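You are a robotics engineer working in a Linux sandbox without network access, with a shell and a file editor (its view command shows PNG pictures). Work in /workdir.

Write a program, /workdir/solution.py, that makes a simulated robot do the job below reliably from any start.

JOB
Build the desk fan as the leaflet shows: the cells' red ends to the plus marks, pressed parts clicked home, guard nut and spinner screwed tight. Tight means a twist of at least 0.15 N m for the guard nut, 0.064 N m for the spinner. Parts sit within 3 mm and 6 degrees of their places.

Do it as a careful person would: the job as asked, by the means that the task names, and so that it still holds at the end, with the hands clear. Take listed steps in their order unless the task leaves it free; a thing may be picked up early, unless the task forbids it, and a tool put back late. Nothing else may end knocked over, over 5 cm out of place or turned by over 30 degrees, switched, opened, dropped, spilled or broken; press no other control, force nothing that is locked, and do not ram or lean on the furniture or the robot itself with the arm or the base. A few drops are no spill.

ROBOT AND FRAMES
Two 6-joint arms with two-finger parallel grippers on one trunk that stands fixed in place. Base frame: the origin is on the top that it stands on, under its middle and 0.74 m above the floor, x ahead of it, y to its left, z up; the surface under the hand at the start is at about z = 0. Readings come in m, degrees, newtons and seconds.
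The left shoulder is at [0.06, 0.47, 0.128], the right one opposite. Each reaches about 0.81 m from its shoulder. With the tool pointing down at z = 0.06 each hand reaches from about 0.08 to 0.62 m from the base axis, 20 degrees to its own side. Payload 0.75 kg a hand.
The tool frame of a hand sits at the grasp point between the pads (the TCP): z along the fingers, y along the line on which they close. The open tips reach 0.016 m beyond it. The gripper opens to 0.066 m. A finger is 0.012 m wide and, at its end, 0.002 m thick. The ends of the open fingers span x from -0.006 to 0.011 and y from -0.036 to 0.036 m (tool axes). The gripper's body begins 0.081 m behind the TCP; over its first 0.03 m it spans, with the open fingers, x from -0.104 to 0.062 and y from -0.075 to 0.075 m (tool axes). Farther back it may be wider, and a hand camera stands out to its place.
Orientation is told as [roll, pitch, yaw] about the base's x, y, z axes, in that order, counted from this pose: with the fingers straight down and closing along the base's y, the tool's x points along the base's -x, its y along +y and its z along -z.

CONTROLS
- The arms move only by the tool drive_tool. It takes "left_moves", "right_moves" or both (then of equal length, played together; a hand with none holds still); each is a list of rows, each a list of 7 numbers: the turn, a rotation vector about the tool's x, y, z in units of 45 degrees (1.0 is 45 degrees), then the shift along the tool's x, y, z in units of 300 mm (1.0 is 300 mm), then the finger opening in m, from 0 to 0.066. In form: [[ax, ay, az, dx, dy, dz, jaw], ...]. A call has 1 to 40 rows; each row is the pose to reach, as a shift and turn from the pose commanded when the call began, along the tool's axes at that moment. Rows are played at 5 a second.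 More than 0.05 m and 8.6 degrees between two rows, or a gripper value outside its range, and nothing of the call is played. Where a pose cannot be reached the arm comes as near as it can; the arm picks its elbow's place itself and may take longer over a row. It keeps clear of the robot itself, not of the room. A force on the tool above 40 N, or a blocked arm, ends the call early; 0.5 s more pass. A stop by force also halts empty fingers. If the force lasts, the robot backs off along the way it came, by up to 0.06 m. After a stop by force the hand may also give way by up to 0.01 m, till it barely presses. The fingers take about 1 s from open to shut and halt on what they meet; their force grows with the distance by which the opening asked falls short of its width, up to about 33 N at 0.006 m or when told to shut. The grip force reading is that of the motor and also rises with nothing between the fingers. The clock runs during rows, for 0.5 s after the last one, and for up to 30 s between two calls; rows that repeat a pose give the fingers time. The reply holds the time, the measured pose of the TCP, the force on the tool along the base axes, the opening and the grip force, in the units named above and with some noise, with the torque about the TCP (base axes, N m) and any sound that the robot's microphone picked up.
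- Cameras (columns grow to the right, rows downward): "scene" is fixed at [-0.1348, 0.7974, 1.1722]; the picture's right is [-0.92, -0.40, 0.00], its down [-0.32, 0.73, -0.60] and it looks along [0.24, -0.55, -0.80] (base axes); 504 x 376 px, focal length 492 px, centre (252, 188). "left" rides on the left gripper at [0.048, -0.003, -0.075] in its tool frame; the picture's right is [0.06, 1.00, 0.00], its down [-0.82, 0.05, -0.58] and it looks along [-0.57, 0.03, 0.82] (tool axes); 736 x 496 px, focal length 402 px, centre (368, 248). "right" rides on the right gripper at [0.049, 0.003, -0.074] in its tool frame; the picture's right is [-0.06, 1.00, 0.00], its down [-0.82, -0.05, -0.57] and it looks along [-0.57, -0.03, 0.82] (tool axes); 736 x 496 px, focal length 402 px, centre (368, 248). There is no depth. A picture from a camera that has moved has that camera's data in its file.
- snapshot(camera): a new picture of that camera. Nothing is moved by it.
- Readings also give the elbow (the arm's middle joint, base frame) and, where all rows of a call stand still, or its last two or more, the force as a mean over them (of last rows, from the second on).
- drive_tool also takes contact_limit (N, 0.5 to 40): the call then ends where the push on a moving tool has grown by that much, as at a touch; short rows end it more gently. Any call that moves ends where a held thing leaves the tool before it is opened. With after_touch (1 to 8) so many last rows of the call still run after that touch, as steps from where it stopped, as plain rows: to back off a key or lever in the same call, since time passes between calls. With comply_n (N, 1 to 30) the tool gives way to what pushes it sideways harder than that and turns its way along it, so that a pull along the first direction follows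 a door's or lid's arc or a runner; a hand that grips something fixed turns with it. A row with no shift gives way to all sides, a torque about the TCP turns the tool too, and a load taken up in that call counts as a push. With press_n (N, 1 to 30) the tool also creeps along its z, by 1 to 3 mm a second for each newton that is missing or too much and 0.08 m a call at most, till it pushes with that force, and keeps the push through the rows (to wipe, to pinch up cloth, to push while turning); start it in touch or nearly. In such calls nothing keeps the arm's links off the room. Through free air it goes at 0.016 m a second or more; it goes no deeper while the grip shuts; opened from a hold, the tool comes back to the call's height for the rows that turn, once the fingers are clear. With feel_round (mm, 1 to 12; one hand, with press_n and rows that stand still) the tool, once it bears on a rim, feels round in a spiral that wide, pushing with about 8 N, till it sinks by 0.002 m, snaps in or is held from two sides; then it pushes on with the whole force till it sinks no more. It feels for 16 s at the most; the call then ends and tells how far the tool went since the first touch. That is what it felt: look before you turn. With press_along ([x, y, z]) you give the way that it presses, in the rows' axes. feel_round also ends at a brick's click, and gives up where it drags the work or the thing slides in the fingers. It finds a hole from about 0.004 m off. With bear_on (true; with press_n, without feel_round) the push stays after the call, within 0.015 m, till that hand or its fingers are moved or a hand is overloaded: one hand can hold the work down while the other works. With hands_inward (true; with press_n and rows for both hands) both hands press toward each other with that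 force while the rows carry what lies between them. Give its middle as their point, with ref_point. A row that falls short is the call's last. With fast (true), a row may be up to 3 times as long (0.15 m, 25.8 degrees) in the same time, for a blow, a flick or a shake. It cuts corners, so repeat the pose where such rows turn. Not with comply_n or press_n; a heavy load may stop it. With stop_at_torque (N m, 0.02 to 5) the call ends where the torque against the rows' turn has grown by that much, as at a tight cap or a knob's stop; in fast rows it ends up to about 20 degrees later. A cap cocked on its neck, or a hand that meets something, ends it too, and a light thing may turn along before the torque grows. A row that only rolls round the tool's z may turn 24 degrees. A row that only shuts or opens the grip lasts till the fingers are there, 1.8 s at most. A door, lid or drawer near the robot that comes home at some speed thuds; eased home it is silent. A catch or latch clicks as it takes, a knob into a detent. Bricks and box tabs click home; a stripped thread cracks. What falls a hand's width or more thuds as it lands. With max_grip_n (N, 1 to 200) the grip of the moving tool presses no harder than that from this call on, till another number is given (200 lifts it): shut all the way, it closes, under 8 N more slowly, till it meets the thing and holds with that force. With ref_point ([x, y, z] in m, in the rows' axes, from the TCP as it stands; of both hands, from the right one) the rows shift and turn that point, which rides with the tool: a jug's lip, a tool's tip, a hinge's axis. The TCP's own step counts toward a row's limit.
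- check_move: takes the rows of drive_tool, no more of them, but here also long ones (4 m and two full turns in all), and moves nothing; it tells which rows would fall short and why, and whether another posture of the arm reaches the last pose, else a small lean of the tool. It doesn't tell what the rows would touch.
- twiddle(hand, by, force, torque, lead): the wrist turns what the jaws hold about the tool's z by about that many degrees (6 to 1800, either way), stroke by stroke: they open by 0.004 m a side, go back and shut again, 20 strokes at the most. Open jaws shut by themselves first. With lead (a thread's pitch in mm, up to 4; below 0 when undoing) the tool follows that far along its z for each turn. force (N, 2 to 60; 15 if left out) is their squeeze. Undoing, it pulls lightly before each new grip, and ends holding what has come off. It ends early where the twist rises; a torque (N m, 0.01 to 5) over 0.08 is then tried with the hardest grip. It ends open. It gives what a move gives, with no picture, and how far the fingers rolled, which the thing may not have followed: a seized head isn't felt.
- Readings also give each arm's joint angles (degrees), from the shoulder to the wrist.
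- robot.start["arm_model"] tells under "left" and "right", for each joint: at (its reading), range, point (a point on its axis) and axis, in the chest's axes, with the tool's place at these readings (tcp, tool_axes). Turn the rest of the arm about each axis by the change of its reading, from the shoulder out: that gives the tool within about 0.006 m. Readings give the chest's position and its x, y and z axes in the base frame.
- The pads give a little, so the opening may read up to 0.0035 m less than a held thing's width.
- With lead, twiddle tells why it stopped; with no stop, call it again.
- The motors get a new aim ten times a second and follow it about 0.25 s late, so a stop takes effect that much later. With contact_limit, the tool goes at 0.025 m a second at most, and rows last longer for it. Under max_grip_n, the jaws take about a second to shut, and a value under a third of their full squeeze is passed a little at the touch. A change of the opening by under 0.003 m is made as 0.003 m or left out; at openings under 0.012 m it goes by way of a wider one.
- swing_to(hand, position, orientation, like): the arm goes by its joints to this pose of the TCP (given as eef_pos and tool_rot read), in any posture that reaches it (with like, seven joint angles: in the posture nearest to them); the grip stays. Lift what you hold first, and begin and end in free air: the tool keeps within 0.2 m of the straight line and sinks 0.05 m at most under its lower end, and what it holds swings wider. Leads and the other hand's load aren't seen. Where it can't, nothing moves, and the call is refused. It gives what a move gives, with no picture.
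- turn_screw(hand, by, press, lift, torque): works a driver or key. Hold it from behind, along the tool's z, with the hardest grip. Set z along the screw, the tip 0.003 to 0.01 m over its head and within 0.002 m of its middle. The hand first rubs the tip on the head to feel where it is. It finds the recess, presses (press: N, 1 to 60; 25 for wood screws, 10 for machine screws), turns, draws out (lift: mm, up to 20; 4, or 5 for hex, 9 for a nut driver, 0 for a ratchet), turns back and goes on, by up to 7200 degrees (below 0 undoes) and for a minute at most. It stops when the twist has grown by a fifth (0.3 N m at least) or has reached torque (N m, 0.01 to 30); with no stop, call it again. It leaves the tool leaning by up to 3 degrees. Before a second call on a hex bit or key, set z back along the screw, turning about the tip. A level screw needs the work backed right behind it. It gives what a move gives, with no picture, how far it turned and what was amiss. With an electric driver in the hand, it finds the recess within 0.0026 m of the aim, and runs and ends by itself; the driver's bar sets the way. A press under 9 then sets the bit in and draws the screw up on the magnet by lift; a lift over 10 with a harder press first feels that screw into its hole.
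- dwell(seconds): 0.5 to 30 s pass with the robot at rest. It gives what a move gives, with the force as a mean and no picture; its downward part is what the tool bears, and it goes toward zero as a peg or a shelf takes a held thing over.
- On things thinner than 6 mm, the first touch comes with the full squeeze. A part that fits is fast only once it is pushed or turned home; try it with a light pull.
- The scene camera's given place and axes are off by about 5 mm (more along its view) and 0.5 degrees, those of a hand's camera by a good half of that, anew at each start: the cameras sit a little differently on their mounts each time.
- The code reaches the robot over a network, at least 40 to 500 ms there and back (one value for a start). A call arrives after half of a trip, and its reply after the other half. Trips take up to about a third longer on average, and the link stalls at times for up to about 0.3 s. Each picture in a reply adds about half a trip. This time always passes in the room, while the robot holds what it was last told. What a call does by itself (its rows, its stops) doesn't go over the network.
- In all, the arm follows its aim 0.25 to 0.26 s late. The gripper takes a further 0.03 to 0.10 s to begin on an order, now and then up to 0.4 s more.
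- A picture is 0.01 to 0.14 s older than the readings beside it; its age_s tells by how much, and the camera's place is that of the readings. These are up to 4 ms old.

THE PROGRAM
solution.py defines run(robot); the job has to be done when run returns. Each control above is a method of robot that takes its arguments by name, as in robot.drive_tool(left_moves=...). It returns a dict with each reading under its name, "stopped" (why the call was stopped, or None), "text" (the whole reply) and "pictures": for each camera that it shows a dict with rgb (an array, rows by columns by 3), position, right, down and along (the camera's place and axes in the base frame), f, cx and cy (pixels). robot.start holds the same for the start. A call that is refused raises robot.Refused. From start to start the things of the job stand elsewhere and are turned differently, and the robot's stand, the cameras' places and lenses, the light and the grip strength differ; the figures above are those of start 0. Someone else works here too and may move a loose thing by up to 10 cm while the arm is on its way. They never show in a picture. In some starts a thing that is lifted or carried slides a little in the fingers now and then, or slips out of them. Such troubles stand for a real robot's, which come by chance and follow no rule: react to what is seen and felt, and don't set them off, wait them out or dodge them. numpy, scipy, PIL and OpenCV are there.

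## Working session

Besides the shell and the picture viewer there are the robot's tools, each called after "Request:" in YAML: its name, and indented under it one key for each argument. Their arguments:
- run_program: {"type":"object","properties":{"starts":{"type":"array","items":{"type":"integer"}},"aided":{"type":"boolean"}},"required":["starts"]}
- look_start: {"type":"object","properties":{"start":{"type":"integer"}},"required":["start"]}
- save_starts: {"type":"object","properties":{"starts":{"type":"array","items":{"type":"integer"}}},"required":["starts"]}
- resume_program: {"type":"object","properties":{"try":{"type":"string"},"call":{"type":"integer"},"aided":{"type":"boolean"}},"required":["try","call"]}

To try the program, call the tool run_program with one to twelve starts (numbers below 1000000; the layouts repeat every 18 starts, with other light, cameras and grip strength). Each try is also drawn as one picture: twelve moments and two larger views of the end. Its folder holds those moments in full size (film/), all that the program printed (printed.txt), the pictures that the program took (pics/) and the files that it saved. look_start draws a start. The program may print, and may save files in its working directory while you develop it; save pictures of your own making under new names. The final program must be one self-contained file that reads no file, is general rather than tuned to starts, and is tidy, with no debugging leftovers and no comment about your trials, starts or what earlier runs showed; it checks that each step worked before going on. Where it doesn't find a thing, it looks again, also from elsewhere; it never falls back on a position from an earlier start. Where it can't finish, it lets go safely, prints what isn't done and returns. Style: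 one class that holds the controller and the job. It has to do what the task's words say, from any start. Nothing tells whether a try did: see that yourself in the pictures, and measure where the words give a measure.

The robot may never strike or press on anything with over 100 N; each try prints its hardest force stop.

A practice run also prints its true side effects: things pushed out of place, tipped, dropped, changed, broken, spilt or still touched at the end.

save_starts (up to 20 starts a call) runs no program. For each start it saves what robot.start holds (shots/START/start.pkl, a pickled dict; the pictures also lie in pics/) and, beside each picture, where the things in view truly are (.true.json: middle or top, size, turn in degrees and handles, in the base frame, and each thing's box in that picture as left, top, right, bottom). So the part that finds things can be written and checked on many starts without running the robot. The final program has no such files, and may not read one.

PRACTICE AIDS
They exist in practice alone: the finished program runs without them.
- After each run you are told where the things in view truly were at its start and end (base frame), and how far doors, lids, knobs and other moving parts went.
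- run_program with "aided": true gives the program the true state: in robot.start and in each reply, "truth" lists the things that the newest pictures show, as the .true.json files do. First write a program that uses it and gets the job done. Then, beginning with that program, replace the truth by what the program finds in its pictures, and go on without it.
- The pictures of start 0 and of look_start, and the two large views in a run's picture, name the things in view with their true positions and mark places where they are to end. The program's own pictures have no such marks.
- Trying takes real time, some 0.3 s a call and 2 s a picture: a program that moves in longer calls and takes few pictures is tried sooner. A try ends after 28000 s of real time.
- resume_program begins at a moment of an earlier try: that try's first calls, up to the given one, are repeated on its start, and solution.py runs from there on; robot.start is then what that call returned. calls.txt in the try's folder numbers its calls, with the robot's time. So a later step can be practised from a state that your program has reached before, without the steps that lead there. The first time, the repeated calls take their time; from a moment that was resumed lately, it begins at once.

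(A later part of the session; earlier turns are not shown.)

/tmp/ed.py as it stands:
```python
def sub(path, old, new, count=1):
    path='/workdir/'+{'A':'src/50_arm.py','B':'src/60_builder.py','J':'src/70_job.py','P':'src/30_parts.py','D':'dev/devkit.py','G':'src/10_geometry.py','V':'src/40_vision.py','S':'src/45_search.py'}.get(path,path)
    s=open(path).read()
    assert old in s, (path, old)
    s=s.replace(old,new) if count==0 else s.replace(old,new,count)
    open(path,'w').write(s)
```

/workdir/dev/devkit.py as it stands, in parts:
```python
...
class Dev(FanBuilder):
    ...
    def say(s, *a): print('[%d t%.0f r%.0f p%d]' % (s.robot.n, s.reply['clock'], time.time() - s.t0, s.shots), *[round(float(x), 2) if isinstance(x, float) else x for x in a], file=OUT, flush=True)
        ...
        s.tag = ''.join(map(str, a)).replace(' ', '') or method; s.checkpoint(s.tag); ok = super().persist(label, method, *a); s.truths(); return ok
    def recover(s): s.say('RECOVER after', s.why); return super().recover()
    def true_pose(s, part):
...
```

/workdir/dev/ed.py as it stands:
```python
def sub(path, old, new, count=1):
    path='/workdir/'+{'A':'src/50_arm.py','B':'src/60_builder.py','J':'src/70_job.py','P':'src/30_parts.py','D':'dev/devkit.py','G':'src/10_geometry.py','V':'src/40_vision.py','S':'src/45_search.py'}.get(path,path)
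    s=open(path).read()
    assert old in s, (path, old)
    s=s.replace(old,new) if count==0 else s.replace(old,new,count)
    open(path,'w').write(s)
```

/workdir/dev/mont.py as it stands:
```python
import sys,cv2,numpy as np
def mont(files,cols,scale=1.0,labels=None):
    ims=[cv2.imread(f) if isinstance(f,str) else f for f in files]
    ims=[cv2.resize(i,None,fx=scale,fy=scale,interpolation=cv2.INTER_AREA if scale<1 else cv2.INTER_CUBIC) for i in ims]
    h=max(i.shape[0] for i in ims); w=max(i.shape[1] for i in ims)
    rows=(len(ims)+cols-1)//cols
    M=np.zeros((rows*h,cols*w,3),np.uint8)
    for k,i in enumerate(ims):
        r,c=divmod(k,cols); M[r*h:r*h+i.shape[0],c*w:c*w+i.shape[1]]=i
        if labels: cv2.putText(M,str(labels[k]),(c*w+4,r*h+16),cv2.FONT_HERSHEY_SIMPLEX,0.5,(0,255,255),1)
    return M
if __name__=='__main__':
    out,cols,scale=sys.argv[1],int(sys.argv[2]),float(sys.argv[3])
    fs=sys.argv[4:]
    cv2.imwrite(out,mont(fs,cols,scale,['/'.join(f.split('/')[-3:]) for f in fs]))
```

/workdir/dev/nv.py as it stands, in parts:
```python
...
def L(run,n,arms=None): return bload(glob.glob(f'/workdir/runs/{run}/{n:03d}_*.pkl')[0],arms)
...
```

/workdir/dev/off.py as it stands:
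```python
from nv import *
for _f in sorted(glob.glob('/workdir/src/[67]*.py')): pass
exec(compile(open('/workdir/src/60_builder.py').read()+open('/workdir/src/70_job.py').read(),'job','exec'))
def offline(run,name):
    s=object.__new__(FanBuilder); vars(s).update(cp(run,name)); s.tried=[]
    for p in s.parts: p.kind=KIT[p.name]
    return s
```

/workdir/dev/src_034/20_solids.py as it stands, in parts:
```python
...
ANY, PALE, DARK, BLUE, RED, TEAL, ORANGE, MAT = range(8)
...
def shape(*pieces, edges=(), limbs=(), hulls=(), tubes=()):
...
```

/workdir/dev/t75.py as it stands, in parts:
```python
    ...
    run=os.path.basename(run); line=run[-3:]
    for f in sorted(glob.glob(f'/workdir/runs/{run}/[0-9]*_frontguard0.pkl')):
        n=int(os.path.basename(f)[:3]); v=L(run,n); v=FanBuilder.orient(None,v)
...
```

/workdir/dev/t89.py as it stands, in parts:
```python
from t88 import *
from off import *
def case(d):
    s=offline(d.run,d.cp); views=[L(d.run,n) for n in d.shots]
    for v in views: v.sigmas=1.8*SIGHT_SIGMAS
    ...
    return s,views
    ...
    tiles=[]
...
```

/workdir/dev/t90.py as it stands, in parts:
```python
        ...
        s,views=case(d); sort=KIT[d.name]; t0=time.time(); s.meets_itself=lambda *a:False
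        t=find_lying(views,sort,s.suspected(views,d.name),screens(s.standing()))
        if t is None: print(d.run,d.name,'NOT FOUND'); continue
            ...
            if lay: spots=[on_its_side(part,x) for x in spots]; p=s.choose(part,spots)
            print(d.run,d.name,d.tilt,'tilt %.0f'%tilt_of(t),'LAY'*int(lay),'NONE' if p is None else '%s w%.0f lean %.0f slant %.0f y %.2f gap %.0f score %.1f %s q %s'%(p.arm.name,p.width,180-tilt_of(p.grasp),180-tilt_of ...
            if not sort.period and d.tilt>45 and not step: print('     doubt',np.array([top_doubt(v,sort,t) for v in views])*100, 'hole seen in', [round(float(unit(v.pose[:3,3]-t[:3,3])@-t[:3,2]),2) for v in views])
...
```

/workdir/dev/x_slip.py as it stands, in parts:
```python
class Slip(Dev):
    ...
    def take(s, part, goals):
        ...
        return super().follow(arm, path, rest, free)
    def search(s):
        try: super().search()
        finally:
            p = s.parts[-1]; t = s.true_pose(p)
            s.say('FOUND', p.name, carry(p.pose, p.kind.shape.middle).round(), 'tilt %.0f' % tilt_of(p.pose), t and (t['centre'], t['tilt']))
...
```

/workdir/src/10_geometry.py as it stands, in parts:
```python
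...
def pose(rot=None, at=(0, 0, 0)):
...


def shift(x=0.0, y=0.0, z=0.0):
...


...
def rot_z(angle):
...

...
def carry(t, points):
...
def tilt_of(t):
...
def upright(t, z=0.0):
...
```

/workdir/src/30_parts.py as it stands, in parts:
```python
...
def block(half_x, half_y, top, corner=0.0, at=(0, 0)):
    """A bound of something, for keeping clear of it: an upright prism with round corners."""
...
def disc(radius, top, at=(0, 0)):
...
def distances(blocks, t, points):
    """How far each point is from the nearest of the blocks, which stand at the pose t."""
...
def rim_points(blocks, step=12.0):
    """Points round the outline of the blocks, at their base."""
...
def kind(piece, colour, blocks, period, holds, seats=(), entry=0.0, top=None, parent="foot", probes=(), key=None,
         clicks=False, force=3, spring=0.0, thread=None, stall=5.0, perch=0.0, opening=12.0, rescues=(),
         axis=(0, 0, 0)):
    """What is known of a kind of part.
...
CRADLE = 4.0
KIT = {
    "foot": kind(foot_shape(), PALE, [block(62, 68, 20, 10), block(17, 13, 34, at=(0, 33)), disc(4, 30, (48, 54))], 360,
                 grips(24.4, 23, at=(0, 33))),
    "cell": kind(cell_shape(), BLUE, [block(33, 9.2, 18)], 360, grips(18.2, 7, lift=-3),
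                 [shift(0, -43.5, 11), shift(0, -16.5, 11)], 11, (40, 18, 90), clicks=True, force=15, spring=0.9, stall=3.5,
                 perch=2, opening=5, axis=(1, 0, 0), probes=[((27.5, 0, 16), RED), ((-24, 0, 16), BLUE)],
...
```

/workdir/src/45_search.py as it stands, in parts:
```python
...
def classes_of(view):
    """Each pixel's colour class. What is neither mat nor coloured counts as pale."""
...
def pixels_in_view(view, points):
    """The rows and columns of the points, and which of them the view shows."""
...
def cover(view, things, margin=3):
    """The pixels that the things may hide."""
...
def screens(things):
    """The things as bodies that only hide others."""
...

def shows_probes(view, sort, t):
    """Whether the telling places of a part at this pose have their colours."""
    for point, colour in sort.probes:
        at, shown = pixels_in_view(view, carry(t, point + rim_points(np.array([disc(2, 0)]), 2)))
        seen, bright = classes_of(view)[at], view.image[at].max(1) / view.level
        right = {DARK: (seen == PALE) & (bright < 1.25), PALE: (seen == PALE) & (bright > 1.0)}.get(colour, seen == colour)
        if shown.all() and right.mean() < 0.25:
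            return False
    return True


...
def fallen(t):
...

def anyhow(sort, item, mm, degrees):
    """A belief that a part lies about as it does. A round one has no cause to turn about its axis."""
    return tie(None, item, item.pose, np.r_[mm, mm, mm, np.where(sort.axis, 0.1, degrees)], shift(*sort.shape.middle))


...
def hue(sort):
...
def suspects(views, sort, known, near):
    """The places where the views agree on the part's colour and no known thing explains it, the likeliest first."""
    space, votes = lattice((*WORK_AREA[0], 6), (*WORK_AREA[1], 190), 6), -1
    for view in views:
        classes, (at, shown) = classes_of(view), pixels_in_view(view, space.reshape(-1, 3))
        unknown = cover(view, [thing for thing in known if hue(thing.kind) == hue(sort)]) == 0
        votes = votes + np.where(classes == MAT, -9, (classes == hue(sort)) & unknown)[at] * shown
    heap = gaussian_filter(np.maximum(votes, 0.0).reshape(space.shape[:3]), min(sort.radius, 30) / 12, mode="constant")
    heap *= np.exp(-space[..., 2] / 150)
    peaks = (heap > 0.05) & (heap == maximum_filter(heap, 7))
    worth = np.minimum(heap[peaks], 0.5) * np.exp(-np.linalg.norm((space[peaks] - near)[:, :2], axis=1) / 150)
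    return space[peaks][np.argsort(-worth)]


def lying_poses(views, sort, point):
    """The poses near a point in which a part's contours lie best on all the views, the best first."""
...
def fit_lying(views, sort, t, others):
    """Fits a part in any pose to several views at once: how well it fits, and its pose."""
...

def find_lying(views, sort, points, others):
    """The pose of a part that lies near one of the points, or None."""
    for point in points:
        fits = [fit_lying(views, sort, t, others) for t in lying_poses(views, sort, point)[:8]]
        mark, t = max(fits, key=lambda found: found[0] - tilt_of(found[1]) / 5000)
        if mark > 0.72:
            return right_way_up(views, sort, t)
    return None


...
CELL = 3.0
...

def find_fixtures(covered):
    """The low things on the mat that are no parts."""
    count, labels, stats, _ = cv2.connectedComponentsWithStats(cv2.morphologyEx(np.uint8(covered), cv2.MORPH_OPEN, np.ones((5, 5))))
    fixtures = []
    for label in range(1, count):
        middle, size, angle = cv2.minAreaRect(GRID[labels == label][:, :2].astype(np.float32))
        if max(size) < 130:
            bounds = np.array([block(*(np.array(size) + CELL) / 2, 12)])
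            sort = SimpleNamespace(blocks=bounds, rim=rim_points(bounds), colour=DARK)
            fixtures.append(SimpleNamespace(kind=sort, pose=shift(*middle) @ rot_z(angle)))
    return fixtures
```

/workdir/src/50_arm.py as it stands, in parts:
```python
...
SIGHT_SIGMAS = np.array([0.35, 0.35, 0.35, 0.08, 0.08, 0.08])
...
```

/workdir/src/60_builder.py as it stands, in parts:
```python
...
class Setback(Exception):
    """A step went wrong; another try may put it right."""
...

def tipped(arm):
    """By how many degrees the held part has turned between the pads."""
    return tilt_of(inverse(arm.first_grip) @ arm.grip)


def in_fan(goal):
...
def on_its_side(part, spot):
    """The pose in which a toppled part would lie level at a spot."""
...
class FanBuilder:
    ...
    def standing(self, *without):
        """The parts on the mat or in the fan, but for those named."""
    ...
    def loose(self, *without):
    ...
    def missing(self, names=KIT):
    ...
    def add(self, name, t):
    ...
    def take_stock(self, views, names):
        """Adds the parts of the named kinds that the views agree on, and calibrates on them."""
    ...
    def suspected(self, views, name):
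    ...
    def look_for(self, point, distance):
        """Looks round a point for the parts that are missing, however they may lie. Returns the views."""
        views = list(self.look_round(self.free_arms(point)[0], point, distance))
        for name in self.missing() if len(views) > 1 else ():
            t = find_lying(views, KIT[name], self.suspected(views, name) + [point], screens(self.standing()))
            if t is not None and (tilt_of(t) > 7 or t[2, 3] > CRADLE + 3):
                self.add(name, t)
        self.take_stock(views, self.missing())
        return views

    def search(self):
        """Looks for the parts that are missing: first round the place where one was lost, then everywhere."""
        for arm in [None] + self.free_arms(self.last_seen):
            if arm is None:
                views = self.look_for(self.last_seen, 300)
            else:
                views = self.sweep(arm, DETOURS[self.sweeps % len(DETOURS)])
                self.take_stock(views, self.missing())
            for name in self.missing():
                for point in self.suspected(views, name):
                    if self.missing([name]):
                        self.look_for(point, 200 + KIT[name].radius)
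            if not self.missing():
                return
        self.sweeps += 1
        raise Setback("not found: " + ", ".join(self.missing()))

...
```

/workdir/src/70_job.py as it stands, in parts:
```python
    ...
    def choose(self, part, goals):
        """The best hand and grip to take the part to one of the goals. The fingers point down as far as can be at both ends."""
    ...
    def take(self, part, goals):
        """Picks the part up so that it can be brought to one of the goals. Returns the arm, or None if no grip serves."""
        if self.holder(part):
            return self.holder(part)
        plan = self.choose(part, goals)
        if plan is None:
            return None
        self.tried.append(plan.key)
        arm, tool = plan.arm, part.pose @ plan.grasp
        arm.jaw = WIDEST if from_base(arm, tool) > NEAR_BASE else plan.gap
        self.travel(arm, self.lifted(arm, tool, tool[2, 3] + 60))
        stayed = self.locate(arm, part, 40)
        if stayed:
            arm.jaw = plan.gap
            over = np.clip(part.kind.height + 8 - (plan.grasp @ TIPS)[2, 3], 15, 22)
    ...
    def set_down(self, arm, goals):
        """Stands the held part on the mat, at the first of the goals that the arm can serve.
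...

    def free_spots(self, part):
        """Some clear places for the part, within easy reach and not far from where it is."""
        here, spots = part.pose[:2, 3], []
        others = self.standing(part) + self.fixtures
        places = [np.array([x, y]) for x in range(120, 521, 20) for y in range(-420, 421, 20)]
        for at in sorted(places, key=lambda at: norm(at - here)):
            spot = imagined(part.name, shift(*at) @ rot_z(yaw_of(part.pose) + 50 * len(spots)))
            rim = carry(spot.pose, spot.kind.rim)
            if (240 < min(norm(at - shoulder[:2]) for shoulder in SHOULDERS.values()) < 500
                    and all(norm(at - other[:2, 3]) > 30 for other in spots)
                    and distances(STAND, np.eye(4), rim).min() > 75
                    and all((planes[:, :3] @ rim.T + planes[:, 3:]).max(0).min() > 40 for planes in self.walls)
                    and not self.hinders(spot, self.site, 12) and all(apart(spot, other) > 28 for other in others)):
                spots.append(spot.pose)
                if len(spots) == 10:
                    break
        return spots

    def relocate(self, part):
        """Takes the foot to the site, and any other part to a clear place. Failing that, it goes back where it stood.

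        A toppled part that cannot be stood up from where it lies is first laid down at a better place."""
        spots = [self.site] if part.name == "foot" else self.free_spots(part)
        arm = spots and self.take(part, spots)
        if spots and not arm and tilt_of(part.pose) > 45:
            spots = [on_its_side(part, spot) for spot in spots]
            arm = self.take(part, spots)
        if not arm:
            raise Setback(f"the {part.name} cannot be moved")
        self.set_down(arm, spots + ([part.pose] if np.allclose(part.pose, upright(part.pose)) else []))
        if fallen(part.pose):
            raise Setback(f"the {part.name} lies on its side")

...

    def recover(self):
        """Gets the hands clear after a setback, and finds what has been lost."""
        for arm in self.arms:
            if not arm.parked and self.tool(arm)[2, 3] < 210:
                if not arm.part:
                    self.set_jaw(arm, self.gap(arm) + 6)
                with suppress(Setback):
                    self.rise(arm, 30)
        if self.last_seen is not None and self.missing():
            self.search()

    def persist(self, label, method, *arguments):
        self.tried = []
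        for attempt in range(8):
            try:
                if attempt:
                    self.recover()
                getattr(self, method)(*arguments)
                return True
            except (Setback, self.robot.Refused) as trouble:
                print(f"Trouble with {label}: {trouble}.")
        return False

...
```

```bash
cd /workdir; cd runs; for s in 367 369; do echo == $s; awk '/===== (pod0|backguard0)/{f=1} f' 036_start$s/dev.txt | grep -vE "^\S+ \S+ \S+ \S+   (fan|push|stroke|truth)" | tail -42 | cut -c1-190; done
```

```text
== 367
[523 t881 r812 p108] stock ['pod'] []
[532 t906 r882 p112] stock ['pod'] []
[544 t962 r910 p118] stock ['pod'] []
[550 t977 r946 p121] stock ['pod'] []
[558 t1024 r995 p125] stock ['pod'] []
[571 t1080 r1023 p131] stock ['pod'] []
[579 t1102 r1062 p135] stock ['pod'] []
[587 t1148 r1113 p139] stock ['pod'] []
   SETBACK not found: pod
[587 t1148 r1113 p139] FOUND yoke [257.   7.  50.] tilt 0 ([0.248, 0.008, 0.05], 0)
[587 t1148 r1113 p139] RECOVER after not found: pod
[598 t1205 r1165 p143] stock ['pod'] []
[601 t1242 r1185 p144] stock ['pod'] []
[610 t1266 r1241 p148] stock ['pod'] []
[622 t1320 r1284 p154] stock ['pod'] []
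[628 t1338 r1317 p157] stock [] []
[628 t1338 r1317 p157] FOUND pod [ 161. -328.   25.] tilt 91 ([0.15, -0.327, 0.026], 90)
[628 t1338 r1317 p157] choose pod [ 197.4 -305.    25.9] NONE
[630 t1359 r1327 p157] choose pod [ 197.4 -305.    25.9] right lean 90 gap 66 score 12.7 q [ 48. -22. 151.   6.  49.  12.]
[632 t1362 r1329 p158]   sight pod 0.68 0.76 500  [ 0.5  0.6 -2. ]
[634 t1364 r1331 p159]   sight pod 0.64 0.77 500  [-0.3  0.1 -0.7]
   SETBACK the fingers have not got hold of the pod
[642 t1374 r1337 p159] RECOVER after the fingers have not got hold of the pod
[644 t1376 r1338 p159] choose pod [ 197.4 -304.2   26.3] NONE
[646 t1379 r1340 p159] choose pod [ 197.4 -304.2   26.3] right lean 90 gap 66 score 12.7 q [ 45. -23. 151.   9.  48.   7.]
[648 t1382 r1342 p160]   sight pod 0.63 0.70 500  [ 0.1 -3.   2.1]
[650 t1383 r1343 p161]   sight pod 0.49 0.65 500 BAD [0.1 0.2 0.2]
[650 t1383 r1343 p161]   sight pod 0.49 0.65 500 BAD [0.1 0.2 0.2]
[650 t1383 r1343 p161]   sight pod 0.56 0.67 500  [0.2 0.2 0.2]
   SETBACK the pod is not seen in the hand
[660 t1395 r1355 p162] RECOVER after the pod is not seen in the hand
   SETBACK there is no place to set the pod down
[661 t1400 r1359 p162] RECOVER after there is no place to set the pod down
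   SETBACK there is no place to set the pod down
[662 t1401 r1360 p162] RECOVER after there is no place to set the pod down
   SETBACK there is no place to set the pod down
[663 t1402 r1362 p162] RECOVER after there is no place to set the pod down
   SETBACK there is no place to set the pod down
   SETBACK there is no place to set the pod down
   SETBACK there is no place to set the pod down
   SETBACK there is no place to set the pod down
[664 t1404 r1364 p162] END [('fitting the pod', 'install', 'pod', 0)] cpu 411.46
== 369
[481 t858 r836 p101] FOUND back guard [296. 190.  36.] tilt 11 ([0.311, 0.212, 0.024], 167)
[481 t858 r837 p101] choose back guard [300.2 188.6  15. ] left lean 10 gap 23 score 12.7 q [-66.   6. 121.  15.  54.  18.]
[484 t885 r847 p102]   sight back guard 0.17 0.17 500 BAD [10.4 -7.8 -0.2]
[484 t885 r847 p102]   sight back guard 0.34 0.44 500 BAD [-23.4  16.5   0.1]
[484 t885 r847 p102]   sight back guard 0.31 0.39 500 BAD [-23.3  16.4   0.1]
   SETBACK the back guard is not where it was
[484 t885 r847 p102] RECOVER after the back guard is not where it was
[494 t906 r869 p106] stock [] []
[494 t906 r869 p106] FOUND back guard [317. 211.  22.] tilt 13 ([0.311, 0.212, 0.024], 167)
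[494 t906 r870 p106] choose back guard [321.7 209.7   0.3] left lean 10 gap 23 score 12.0 q [-63.   5. 128.  22.  47.  23.]
[496 t920 r876 p107]   sight back guard 0.61 0.61 500  [ 0.6  0.  -2.2]
[498 t922 r878 p108]   sight back guard 0.52 0.59 492  [-0.3 -0.7 -0.3]
   #499 drive_tool {'stopped': 'stopped in row 3 (left hand): the force on the tool passed its limit at 47 N (the readings are from after the stop); the commanded pose is now the measured on
   SETBACK the left arm was held up on its way
[500 t924 r880 p108] RECOVER after the left arm was held up on its way
[502 t927 r882 p108] choose back guard [322.7 209.7  -0.8] left lean 10 gap 23 score 12.1 q [-62.   5. 129.  22.  46.  26.]
[504 t929 r884 p109]   sight back guard 0.60 0.62 500  [ 0.5 -4.1  1.1]
[506 t931 r885 p110]   sight back guard 0.53 0.58 496  [-0.4 -0.  -0.4]
   #507 drive_tool {'stopped': 'stopped in row 4 (left hand): the force on the tool passed its limit at 48 N (the readings are from after the stop); the commanded pose is now the measured on
   SETBACK the left arm was held up on its way
[508 t933 r887 p110] RECOVER after the left arm was held up on its way
[510 t936 r889 p110] choose back guard [326.8 208.8  -0.5] left lean 10 gap 23 score 12.0 q [-48.  18. 103.  19.  56.  44.]
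[512 t938 r891 p111]   sight back guard 0.56 0.60 500  [-1.8 -3.9  0.3]
[514 t940 r893 p112]   sight back guard 0.43 0.50 398 BAD [-0.3  0.4 -0.2]
[514 t940 r893 p112]   sight back guard 0.43 0.50 398 BAD [-0.3  0.4 -0.2]
[514 t940 r893 p112]   sight back guard 0.44 0.51 399 BAD [-0.3  0.4 -0.1]
   SETBACK the back guard is not where it was
[514 t940 r893 p112] RECOVER after the back guard is not where it was
[524 t963 r913 p116] stock [] []
[524 t963 r913 p116] FOUND back guard [323. 209.  22.] tilt 13 ([0.317, 0.209, 0.024], 167)
[524 t963 r914 p116] choose back guard [327.7 207.2   0.4] left lean 10 gap 23 score 12.0 q [-62.   7. 126.  22.  48.  22.]
[526 t973 r918 p117]   sight back guard 0.59 0.60 500  [ 0.4  0.1 -2.4]
[528 t975 r919 p118]   sight back guard 0.54 0.60 489  [-0.1 -0.3  0.3]
   #529 drive_tool {'stopped': 'stopped in row 3 (left hand): the force on the tool passed its limit at 48 N (the readings are from after the stop); the commanded pose is now the measured on
   SETBACK the left arm was held up on its way
[530 t977 r920 p118] RECOVER after the left arm was held up on its way
[532 t980 r922 p118] choose back guard [328.2 207.3  -0.7] left lean 10 gap 23 score 12.1 q [-62.   7. 127.  22.  47.  24.]
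[534 t982 r924 p119]   sight back guard 0.59 0.61 500  [ 0.4 -2.8 -0.1]
[536 t983 r925 p120]   sight back guard 0.53 0.59 499  [-1.  -0.4 -0.1]
   #537 drive_tool {'stopped': 'stopped in row 4 (left hand): the force on the tool passed its limit at 58 N (the readings are from after the stop); the commanded pose is now the measured on
   SETBACK the left arm was held up on its way
[539 t990 r929 p120] END [('fitting the back guard', 'install', 'back guard', 0)] cpu 211.81
```

```bash
cd /workdir/runs; for s in 367 368 369 372 374 378 383; do echo == $s; grep -E "DROPPED|FOUND|SETBACK" 036_start$s/dev.txt | grep -v "slipped out of the fingers$" | sed -E 's/^\[([0-9]+) t([0-9]+) r[0-9]+ (p[0-9]+)\]/\1 t\2 \3/; s/ +/ /g; s/SETBACK/!/' | uniq | head -24 | cut -c1-120; done
```

```text
== 367
105 t185 p25 DROPPED foot [316. 67. 34.]
116 t209 p29 FOUND foot [316. 68. 18.] tilt 0 ([0.307, 0.068, 0.017], 0)
 ! the cell is not where it was
171 t328 p47 FOUND cell [101. 151. 9.] tilt 0 ([0.093, 0.152, 0.009], 72)
 ! the cell does not go in
286 t479 p65 DROPPED cell [158. 132. 47.]
297 t506 p69 FOUND cell [159. 132. 9.] tilt 0 ([0.151, 0.132, 0.009], 64)
433 t691 p90 DROPPED yoke [245. -87. 80.]
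444 t714 p94 FOUND yoke [246. -88. 29.] tilt 0 ([0.236, -0.087, 0.029], 0)
509 t816 p103 DROPPED pod [ 217. -291. 42.]
 ! not found: pod
587 t1148 p139 FOUND yoke [257. 7. 50.] tilt 0 ([0.248, 0.008, 0.05], 0)
628 t1338 p157 FOUND pod [ 161. -328. 25.] tilt 91 ([0.15, -0.327, 0.026], 90)
 ! the fingers have not got hold of the pod
 ! the pod is not seen in the hand
 ! there is no place to set the pod down
== 368
228 t428 p50 DROPPED lid [232. 203. 64.]
239 t454 p54 FOUND lid [229. 207. 17.] tilt 8 ([0.231, 0.204, 0.015], 7)
362 t644 p74 DROPPED yoke [204. -88. 80.]
373 t670 p78 FOUND yoke [204. -89. 29.] tilt 0 ([0.204, -0.092, 0.029], 0)
737 t1376 p122 DROPPED spinner [320. -71. 162.]
748 t1400 p126 FOUND spinner [320. -72. 8.] tilt 0 ([0.32, -0.076, 0.008], 0)
1071 t2043 p167 DROPPED clip [ 365. -323. 64.]
1082 t2070 p171 FOUND clip [ 379. -358. 7.] tilt 0 ([0.173, -0.001, 0.135], 0)
 ! the clip is not where it was
1094 t2105 p176 FOUND clip [ 380. -361. 9.] tilt 111 ([0.376, -0.364, 0.007], 88)
 ! the clip is not where it was
1106 t2146 p181 FOUND clip [ 379. -360. 9.] tilt 87 ([0.376, -0.364, 0.007], 88)
== 369
70 t147 p19 DROPPED foot [337. 20. -0.]
158 t294 p39 DROPPED cell [309. 381. 41.]
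169 t319 p43 FOUND cell [303. 374. 19.] tilt 2 ([0.304, 0.382, 0.009], 1)
379 t596 p75 DROPPED pod [ 392. -364. 49.]
390 t622 p79 FOUND pod [214. -68. 44.] tilt 0 ([0.208, -0.067, 0.044], 0)
452 t739 p88 DROPPED back guard [467. 204. 182.]
 ! the back guard slipped out of the fingers at its place
 ! the back guard is not in its place
481 t858 p101 FOUND back guard [296. 190. 36.] tilt 11 ([0.311, 0.212, 0.024], 167)
 ! the back guard is not where it was
494 t906 p106 FOUND back guard [317. 211. 22.] tilt 13 ([0.311, 0.212, 0.024], 167)
 ! the left arm was held up on its way
 ! the back guard is not where it was
524 t963 p116 FOUND back guard [323. 209. 22.] tilt 13 ([0.317, 0.209, 0.024], 167)
 ! the left arm was held up on its way
== 372
44 t112 p15 DROPPED pod [149. 125. 62.]
55 t137 p19 FOUND pod [149. 126. 44.] tilt 0 ([0.146, 0.122, 0.044], 0)
 ! the cell has moved
223 t428 p55 FOUND cell [286. 455. 9.] tilt 0 ([0.282, 0.453, 0.009], 0)
244 t463 p58 DROPPED cell [284. 161. 68.]
255 t488 p62 FOUND cell [285. 161. 9.] tilt 0 ([0.282, 0.16, 0.009], 0)
 ! the knob is not where it was
373 t652 p82 FOUND knob [ 89. 276. 7.] tilt 0 ([0.083, 0.272, 0.007], 0)
480 t803 p97 DROPPED pod [136. 113. 48.]
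491 t829 p101 FOUND pod [ 85. 103. 26.] tilt 90 ([0.082, 0.1, 0.026], 90)
 ! the pod lies on its side
592 t1001 p120 DROPPED back guard [356. 116. 185.]
 ! the back guard slipped out of the fingers at its place
 ! the back guard is not in its place
612 t1064 p129 FOUND back guard [350. 116. 29.] tilt 12 ([0.348, 0.116, 0.029], 12)
926 t1617 p167 DROPPED spinner [322. -90. 153.]
937 t1639 p171 FOUND spinner [322. -90. 8.] tilt 0 ([0.322, -0.09, 0.008], 0)
1121 t2000 p190 DROPPED front guard [ 423. -160. 124.]
 ! not found: front guard
1203 t2294 p230 FOUND spinner [239. 6. 137.] tilt 0 ([0.238, 0.005, 0.137], 0)
 ! not found: front guard
1287 t2596 p270 FOUND spinner [239. 6. 137.] tilt 0 ([0.238, 0.005, 0.137], 0)
 ! not found: front guard
1371 t2872 p310 FOUND spinner [239. 6. 137.] tilt 0 ([0.238, 0.005, 0.137], 0)
== 374
117 t241 p33 DROPPED cell [232. 190. 55.]
128 t268 p37 FOUND cell [233. 190. 9.] tilt 0 ([0.228, 0.188, 0.009], 0)
312 t538 p64 DROPPED yoke [168. 95. 69.]
323 t562 p68 FOUND yoke [126. 61. 10.] tilt 91 ([0.12, 0.06, 0.011], 90)
 ! the yoke lies on its side
426 t735 p87 DROPPED pod [191. -60. 100.]
437 t758 p91 FOUND pod [257. -62. 27.] tilt 88 ([0.251, -0.064, 0.026], 90)
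 ! the pod cannot be moved
== 378
91 t234 p28 DROPPED cell [181. 22. 105.]
103 t271 p32 FOUND cell [181. 23. 9.] tilt 0 ([0.181, 0.025, 0.009], 0)
261 t532 p53 DROPPED knob [296. 162. 87.]
272 t558 p57 FOUND knob [296. 160. 7.] tilt 0 ([0.294, 0.163, 0.007], 0)
686 t1384 p108 DROPPED spinner [ 175. -177. 99.]
697 t1412 p112 FOUND spinner [433. -72. 174.] tilt 129 ([0.177, -0.175, 0.008], 0)
 ! the spinner is not where it was
711 t1450 p118 FOUND spinner [ 463. -116. 156.] tilt 100 ([0.177, -0.175, 0.008], 0)
 ! the spinner is not where it was
751 t1594 p137 FOUND spinner [ 175. -177. 8.] tilt 0 ([0.177, -0.175, 0.008], 0)
1003 t2140 p164 DROPPED clip [ 236. -126. 152.]
1014 t2170 p168 FOUND clip [ 149. -114. 3.] tilt 34 ([0.15, -0.112, 0.007], 88)
 ! the clip is not where it was
1028 t2208 p174 FOUND clip [ 148. -114. 8.] tilt 85 ([0.15, -0.112, 0.007], 88)
 ! the right hand does not get to its place
 ! the clip lies on its side
 ! the clip is not where it was
1121 t2401 p190 FOUND clip [ 141. -119. 7.] tilt 0 ([0.143, -0.118, 0.007], 0)
1201 t2563 p202 DROPPED clip [452. 24. 80.]
1212 t2591 p206 FOUND clip [453. 25. 7.] tilt 0 ([0.452, 0.03, 0.007], 0)
 ! the cap is not where it was
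1282 t2736 p221 FOUND cap [ 458. -215. 5.] tilt 0 ([0.46, -0.208, 0.005], 0)
1303 t2772 p224 DROPPED cap [ 447. -193. 51.]
1312 t2796 p228 FOUND cap [ 446. -193. 5.] tilt 0 ([0.449, -0.187, 0.005], 0)
== 383
43 t116 p15 DROPPED yoke [273. -0. 42.]
55 t147 p19 FOUND yoke [273. -1. 29.] tilt 0 ([0.266, 0.0, 0.029], 0)
139 t328 p40 DROPPED cell [230. 188. 57.]
150 t356 p44 FOUND cell [119. 252. 9.] tilt 0 ([0.111, 0.252, 0.009], 2)
396 t717 p73 DROPPED knob [286. 82. 85.]
415 t772 p81 FOUND knob [295. -50. 6.] tilt 93 ([0.285, 0.088, 0.031], 90)
 ! the knob is not where it was
436 t843 p90 FOUND knob [513. -4. 34.] tilt 110 ([0.285, 0.088, 0.031], 90)
 ! the fingers have not got hold of the knob
 ! the knob is not where it was
467 t917 p97 FOUND knob [510. -4. 40.] tilt 116 ([0.285, 0.088, 0.031], 90)
 ! the knob is not where it was
479 t951 p102 FOUND knob [520. -1. 19.] tilt 107 ([0.285, 0.088, 0.031], 90)
 ! the knob cannot be moved
```

```bash
cd /workdir/dev; cat t65.py; cat vis.py | head -30; cat t88.py | head -30
```

```text
from nv import *
ims=[];names=[]
for a in sys.argv[2:]:
    run,n=a.split(':'); v=L(run,int(n)); ims.append(cv2.resize(np.ascontiguousarray(v.raw[:,:,::-1]),None,fx=0.7,fy=0.7,interpolation=cv2.INTER_AREA)); names.append(run[-3:]+' '+v.name)
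cv2.imwrite('/workdir/dev/m1.png',mont(ims,int(sys.argv[1]),1,names))
import sys,pickle,glob,os,time
sys.path.insert(0,'/workdir/dev')
from mont import mont
for _f in sorted(glob.glob('/workdir/src/[1-5]*.py')): exec(compile(open(_f).read(),_f,'exec'))
np.set_printoptions(suppress=True,linewidth=200,precision=2)
TD=np.diag([-1.,1,-1,1])
def toolpose(r,h): return pose(Rotation.from_euler('xyz',r[h+'_tool_rot'],degrees=True).as_matrix(),1000*np.array(r[h+'_eef_pos']))@TD
def load(f):
    d=pickle.load(open(f,'rb')); v=make_view(d['pic']); v.d=d; v.raw=d['pic']['rgb']; v.hand=d['cam']; v.name=os.path.basename(f)[:-4]
    if v.hand!='scene': v.tool=toolpose(d['last'],v.hand); v.gap=d['last'][v.hand+'_grip_width']*1000
    return v
def tpose(t,z=0): return shift(t['centre'][0]*1000,t['centre'][1]*1000,z)@rot_z(t['yaw'])
def draw(v,bodies,others=(),scale=2,crop=None,gamma=0.8,most=1500,img=None):
    im=(255*((v.raw if img is None else img)[...,::-1]/255.)**gamma).astype(np.uint8)
    S=[measure(v,b,list(bodies)+list(others),3,most) for b in bodies]
    S=[s for s in S if s is not None]
    if crop=='auto' and S:
        P=np.vstack([s.pixels for s in S]); lo=np.maximum(P.min(0)-12,0).astype(int); hi=(P.max(0)+12).astype(int); crop=(lo[0],lo[1],hi[0],hi[1])
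    if crop is None or crop=='auto': crop=(0,0,im.shape[1],im.shape[0])
    im=im[crop[1]:crop[3],crop[0]:crop[2]]
    if scale>20: scale=scale/max(im.shape[:2])
    im=cv2.resize(im,None,fx=scale,fy=scale,interpolation=cv2.INTER_CUBIC)
    for s in S:
        g,w=misfit(s,1.0)
        for p,ww in zip(s.pixels,w):
            q=((p-crop[:2]+0.5)*scale-0.5)*16
            cv2.circle(im,(int(q[0]),int(q[1])),14,(255,0,255) if ww>0.3 else (0,220,255),-1,cv2.LINE_AA,4)
    return im
def aim(v,point,px):
    """turn the camera about the wrist-ish centre so that point shifts by px"""
from nv import *
import re
def drops():
    out=[]
    for f in sorted(glob.glob('/workdir/runs/%s*/dev.txt'%(os.environ.get('RUN','035')))):
        run=f.split('/')[3]; txt=open(f).read()
        for m in re.finditer(r'===== (drop(\w+)_(\d+))\n(?:.*\n)*?\[\d+ t\d+ r\d+ p(\d+)\] DROPPED (.*?) (fan|mat) \[.*?\] (.*)',txt):
            if m.group(7)!='None':
                c,tilt,_=eval(m.group(7)); out.append(SimpleNamespace(run=run,cp=m.group(1),name=m.group(5),shots=range(int(m.group(3))+1,int(m.group(4))+1),centre=1000*np.array(c),tilt=tilt,where=m.group(6)))
    return out
if __name__=='__main__':
    rows=[]
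    for d in drops():
        if d.tilt>10 and d.name in sys.argv[1].split(','):
            tiles=[]
            for n in d.shots:
                v=L(d.run,n); p=project(v,d.centre); r=int(sys.argv[2]); im=cv2.getRectSubPix(v.raw,(2*r,2*r),tuple(map(float,p))); im=cv2.resize(im,(200,200),interpolation=cv2.INTER_CUBIC)
                cv2.putText(im,'%s %s %d'%(d.run[-3:],d.name,d.tilt),(2,12),0,0.4,(255,255,0)); tiles.append(im)
            tiles+=[np.zeros((200,200,3),np.uint8)]*(4-len(tiles)); rows.append(np.hstack(tiles))
    if len(rows)%2: rows.append(0*rows[0])
    cv2.imwrite('m1.png',np.hstack([np.vstack(rows[::2]),np.vstack(rows[1::2])])[...,::-1])
```

```bash
cd /workdir/dev; sed -i 's/fx=0.7,fy=0.7/fx=float(os.environ.get("S",0.7)),fy=float(os.environ.get("S",0.7))/' t65.py; S=0.5 python t65.py 4 036_start367:104 036_start367:105 036_start367:160 036_start367:162 036_start369:103 036_start369:108 036_start372:191 036_start372:192 036_start374:88 036_start374:89 036_start383:74 036_start383:75
```

```text
(no output)
```

View /workdir/dev/m1.png

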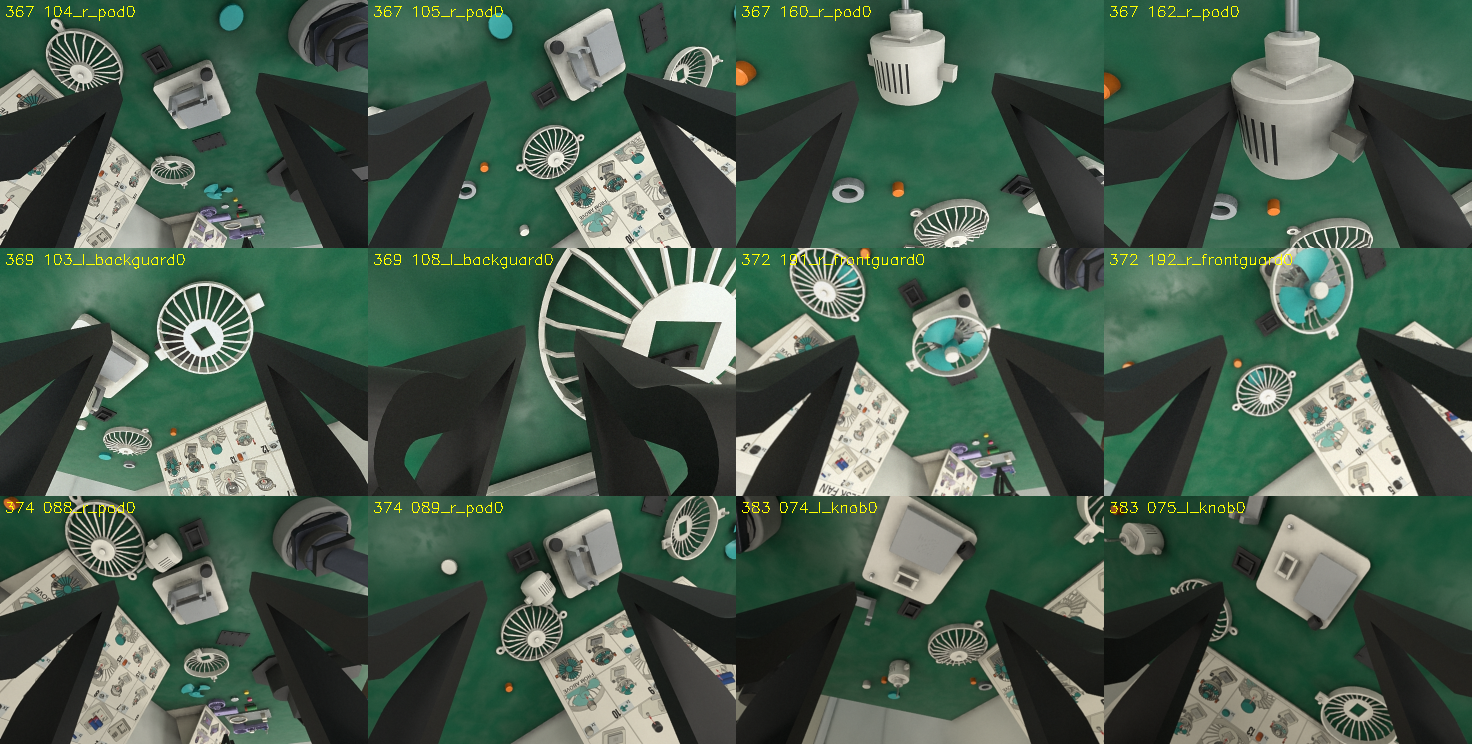

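```bash
cd /workdir/dev; cat > e.py <<'E'
from ed import sub
sub('S','''def shows_probes(view, sort, t):
    """Whether the telling places of a part at this pose have their colours."""
    for point, colour in sort.probes:
        at, shown = pixels_in_view(view, carry(t, point + rim_points(np.array([disc(2, 0)]), 2)))
        seen, bright = classes_of(view)[at], view.image[at].max(1) / view.level
        right = {DARK: (seen == PALE) & (bright < 1.25), PALE: (seen == PALE) & (bright > 1.0)}.get(colour, seen == colour)
        if shown.all() and right.mean() < 0.25:
            return False
    return True
''','''def shows_colour(view, at, colour):
    seen, bright = classes_of(view)[at], view.image[at].max(1) / view.level
    return {DARK: (seen == PALE) & (bright < 1.25), PALE: (seen == PALE) & (bright > 1.0)}.get(colour, seen == colour)


def shows_probes(view, sort, t):
    """Whether the telling places of a part at this pose have their colours."""
    for point, colour in sort.probes:
        at, shown = pixels_in_view(view, carry(t, point + rim_points(np.array([disc(2, 0)]), 2)))
        if shown.all() and shows_colour(view, at, colour).mean() < 0.25:
            return False
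    return True
''')
sub('S','''        classes, (at, shown) = classes_of(view), pixels_in_view(view, space.reshape(-1, 3))
        unknown = cover(view, [thing for thing in known if hue(thing.kind) == hue(sort)]) == 0
        votes = votes + np.where(classes == MAT, -9, (classes == hue(sort)) & unknown)[at] * shown
''','''        at, shown = pixels_in_view(view, space.reshape(-1, 3))
        unknown = cover(view, [thing for thing in known if thing.kind.colour == sort.colour])[at] == 0
        votes = votes + np.where(classes_of(view)[at] == MAT, -9, shows_colour(view, at, sort.colour) & unknown) * shown
''')
sub('S','''def find_lying(views, sort, points, others):
    """The pose of a part that lies near one of the points, or None."""
    for point in points:
        fits = [fit_lying(views, sort, t, others) for t in lying_poses(views, sort, point)[:8]]
        mark, t = max(fits, key=lambda found: found[0] - tilt_of(found[1]) / 5000)
''','''def at_rest(sort, t, things):
    """Whether a part at this pose would lie on the mat or on one of the things."""
    points = carry(t, sort.shape.edges[:, :3])
    lowest = points[:, 2].min()
    return lowest > -4 and min([lowest] + [distances(thing.kind.blocks, thing.pose, points).min() for thing in things]) < 4


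def find_lying(views, sort, points, parts, fixtures):
    """The pose of a part that lies near one of the points, or None."""
    for point in points:
        fits = [fit_lying(views, sort, t, screens(parts)) for t in lying_poses(views, sort, point)[:8]]
        mark, t = max(((mark * at_rest(sort, t, parts + fixtures), t) for mark, t in fits),
                      key=lambda found: found[0] - tilt_of(found[1]) / 5000)
''')
sub('B','''        for name in self.missing() if len(views) > 1 else ():
            t = find_lying(views, KIT[name], self.suspected(views, name) + [point], screens(self.standing()))
            if t is not None and (tilt_of(t) > 7 or t[2, 3] > CRADLE + 3):
                self.add(name, t)
        self.take_stock(views, self.missing())
        return views
''','''        finds = {name: find_lying(views, KIT[name], self.suspected(views, name) + [point], self.standing(), self.fixtures)
                 for name in self.missing() if len(views) > 1}
        finds = {name: t for name, t in finds.items() if t is not None}
        self.take_stock(views, self.missing([name for name in KIT if name not in finds or hardly_fallen(finds[name])]))
        for name in self.missing(finds):
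            self.add(name, upright(finds[name]) if hardly_fallen(finds[name]) else finds[name])
        return views
''')
sub('S','''def anyhow(''','''def hardly_fallen(t):
    return tilt_of(t) < 7 and t[2, 3] < CRADLE + 3


def anyhow(''')
sub('B','''    def search(self):''','''    def search(self, distance):''')
sub('B','views = self.look_for(self.last_seen, 300)','views = self.look_for(self.last_seen, distance)')
sub('J','''    def recover(self):''','''    def recover(self, attempt):''')
sub('J','''            self.search()
''','''            self.search(300 if attempt % 2 else 200)
''')
sub('J','''        for attempt in range(8):
            try:
                if attempt:
                    self.recover()''','''        for attempt in range(12):
            try:
                if attempt:
                    self.recover(attempt)''')
sub('J','''    def relocate(self, part):
        """Takes the foot to the site, and any other part to a clear place. Failing that, it goes back where it stood.

        A toppled part that cannot be stood up from where it lies is first laid down at a better place."""
        spots = [self.site] if part.name == "foot" else self.free_spots(part)
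        arm = spots and self.take(part, spots)
        if spots and not arm and tilt_of(part.pose) > 45:
            spots = [on_its_side(part, spot) for spot in spots]
            arm = self.take(part, spots)
        if not arm:
            raise Setback(f"the {part.name} cannot be moved")
        self.set_down(arm, spots + ([part.pose] if np.allclose(part.pose, upright(part.pose)) else []))
''','''    def make_room(self, part):
        """Takes away the nearest thing that hems a part in."""
        points = carry(part.pose, part.kind.shape.edges[:, :3])
        rooms = [(distances(p.kind.blocks, p.pose, points).min() - p.kind.height / 2, p) for p in self.loose(part)]
        room, neighbour = min(rooms, key=lambda option: option[0], default=(np.inf, None))
        if room < 25 and neighbour.name != "foot":
            self.relocate(neighbour, away_from=part)

    def relocate(self, part, away_from=None):
        """Takes the foot to the site, and any other part to a clear place. Failing that, it goes back where it stood.

        A toppled part that cannot be stood up from where it lies is first laid down at a better place."""
        spots = [self.site] if part.name == "foot" else self.free_spots(part, away_from)
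        sideways = [on_its_side(part, spot) for spot in spots if tilt_of(part.pose) > 45]
        arm = self.take(part, spots) or self.take(part, sideways)
        if not arm:
            if not away_from:
                self.make_room(part)
            raise Setback(f"the {part.name} cannot be moved")
        self.set_down(arm, spots + sideways + [part.pose] * (part.seat is None and not in_fan(part.pose)))
''')
sub('J','''    def free_spots(self, part):
        """Some clear places for the part, within easy reach and not far from where it is."""
        here, spots = part.pose[:2, 3], []
        others = self.standing(part) + self.fixtures
''','''    def free_spots(self, part, away_from=None):
        """Some clear places for the part, within easy reach and not far from where it is."""
        here, spots = part.pose[:2, 3], []
        others = [footprint(p, 40 * (p is away_from)) for p in self.standing(part)] + self.fixtures
''')
sub('B','''def tipped(arm):''','''def footprint(part, margin):
    """The part as something to keep away from. One that has fallen counts as round."""
    if not (margin or fallen(part.pose)):
        return part
    bounds = np.array([disc(max(part.kind.radius, part.kind.height / 2) + margin, part.kind.height)])
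    return obstacle(bounds, shift(*carry(part.pose, part.kind.shape.middle)[:2]))


def tipped(arm):''')
sub('S','''            bounds = np.array([block(*(np.array(size) + CELL) / 2, 12)])
            sort = SimpleNamespace(blocks=bounds, rim=rim_points(bounds), colour=DARK)
            fixtures.append(SimpleNamespace(kind=sort, pose=shift(*middle) @ rot_z(angle)))
''','''            fixtures.append(obstacle(np.array([block(*(np.array(size) + CELL) / 2, 12)]), shift(*middle) @ rot_z(angle)))
''')
sub('S','''def find_fixtures(''','''def obstacle(bounds, t):
    return SimpleNamespace(kind=SimpleNamespace(blocks=bounds, rim=rim_points(bounds), colour=DARK), pose=t)


def find_fixtures(''')
sub('J','''        plan = self.choose(part, goals)
        if plan is None:
            return None''','''        plan = goals and self.choose(part, goals)
        if not plan:
            return None''')
sub('D',"def recover(s): s.say('RECOVER after', s.why); return super().recover()","def recover(s, attempt): s.say('RECOVER after', s.why); return super().recover(attempt)")
E
python e.py
sed -i 's/def search(s):/def search(s, distance):/; s/try: super().search()/try: super().search(distance)/; s/s.say(.DROPPED., part.name, at\[:3, 3\].round()); path = path\[k:\]/s.say("DROPPED", part.name, at[:3, 3].round()); s.check_grip(arm); path = path[k:]/' x_slip.py
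sed -i 's/screens(s.standing()))/s.standing(),s.fixtures)/' t90.py
cat > t92.py <<'E'
from off import *
def state(run,cpn,n):
    s=offline(run,cpn); v=L(run,n); s.meets_itself=lambda *a:False; s.parts=[]; s.fan=[]
    for name,st,t,seat,rise in v.d['parts']:
        p=s.add(name,t); p.seat=seat; p.rise=rise
        if st=='fitted': s.fan.append(p)
    s.fan.sort(key=lambda p:list(KIT).index(p.name))
    for a in s.arms: a.part=None
    return s
def plan(s,part):
    t=part.pose; spots=s.free_spots(part); p=s.choose(part,spots); lay=p is None and tilt_of(t)>45
    if lay: p=s.choose(part,[on_its_side(part,x) for x in spots])
    print('   ','LAY'*int(lay),'NONE' if p is None else '%s w%.0f lean %.0f slant %.0f y %.2f gap %.0f score %.1f'%(p.arm.name,p.width,180-tilt_of(p.grasp),180-tilt_of(t@p.grasp),(t@p.grasp)[2,1],p.gap,p.score)); return p
if __name__=='__main__':
  for run,cpn,n,name,at in [('036_start372','frontguard0',191,'front guard',(423,-160,20)),('036_start374','pod0',88,'pod',(191,-60,40)),('036_start383','knob0',74,'knob',(286,82,30)),('036_start378','spinner0',109,'spinner',(175,-177,8)),('036_start378','clip0',165,'clip',(236,-126,8)),('036_start368','clip1',168,'clip',(365,-323,8)),('036_start369','cell1',40,'cell',(309,381,8))]:
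    s=state(run,cpn,n); views=[L(run,k) for k in range(n,n+4)]; s.last_seen=np.array(at,float); t0=time.time()
    for v in views: v.sigmas=1.8*SIGHT_SIGMAS
    sus=s.suspected(views,name); t=find_lying(views,KIT[name],sus+[s.last_seen],s.standing(),s.fixtures)
    print(run,name,sus,None if t is None else (carry(t,KIT[name].shape.middle).round(),round(tilt_of(t))),'%.0fs'%(time.time()-t0),flush=True)
    if t is not None:
        part=s.add(name,upright(t) if hardly_fallen(t) else t)
        if plan(s,part) is None:
            def rel(nb,away_from): print('    move',nb.name); nb.pose=s.free_spots(nb,away_from)[0]; print(nb.pose[:2,3])
            s.relocate=rel; s.make_room(part); plan(s,part)
E
OMP_NUM_THREADS=1 timeout 550 python t92.py 2>&1 | cut -c1-220
```

```text
036_start372 front guard [array([ 406., -156.,   24.]), array([ 508., -120.,   24.])] (array([ 404., -157.,   21.]), 0) 9s
     right w38 lean 0 slant 0 y 0.00 gap 58 score 13.6
036_start374 pod [array([238., -66.,  24.]), array([  4., -42.,  24.])] (array([257., -62.,  27.]), 88) 12s
    LAY NONE
    move front guard
[ 420. -360.]
     right w52 lean 40 slant 49 y -0.02 gap 64 score 7.8
036_start383 knob [array([292.,  90.,  30.]), array([238.,   0.,  18.])] (array([291.,  88.,  31.]), 158) 2s
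    LAY left w22 lean 120 slant 38 y -0.01 gap 42 score 10.2
036_start378 spinner [array([ 178., -174.,   18.]), array([436., -54., 174.])] (array([ 176., -176.,   11.]), 5) 2s
     right w22 lean 0 slant 0 y 0.00 gap 42 score 13.9
036_start378 clip [array([ 148., -114.,   18.]), array([ 532., -126.,   36.])] (array([ 148., -113.,    6.]), 90) 2s
    LAY right w15 lean 90 slant 1 y 0.01 gap 35 score 12.6
036_start368 clip [array([ 520., -114.,   48.]), array([514., -54.,  54.])] None 4s
036_start369 cell [array([328., 372.,  24.])] (array([311., 384.,   7.]), 3) 4s
     left w18 lean 0 slant 0 y 0.00 gap 38 score 13.8
```

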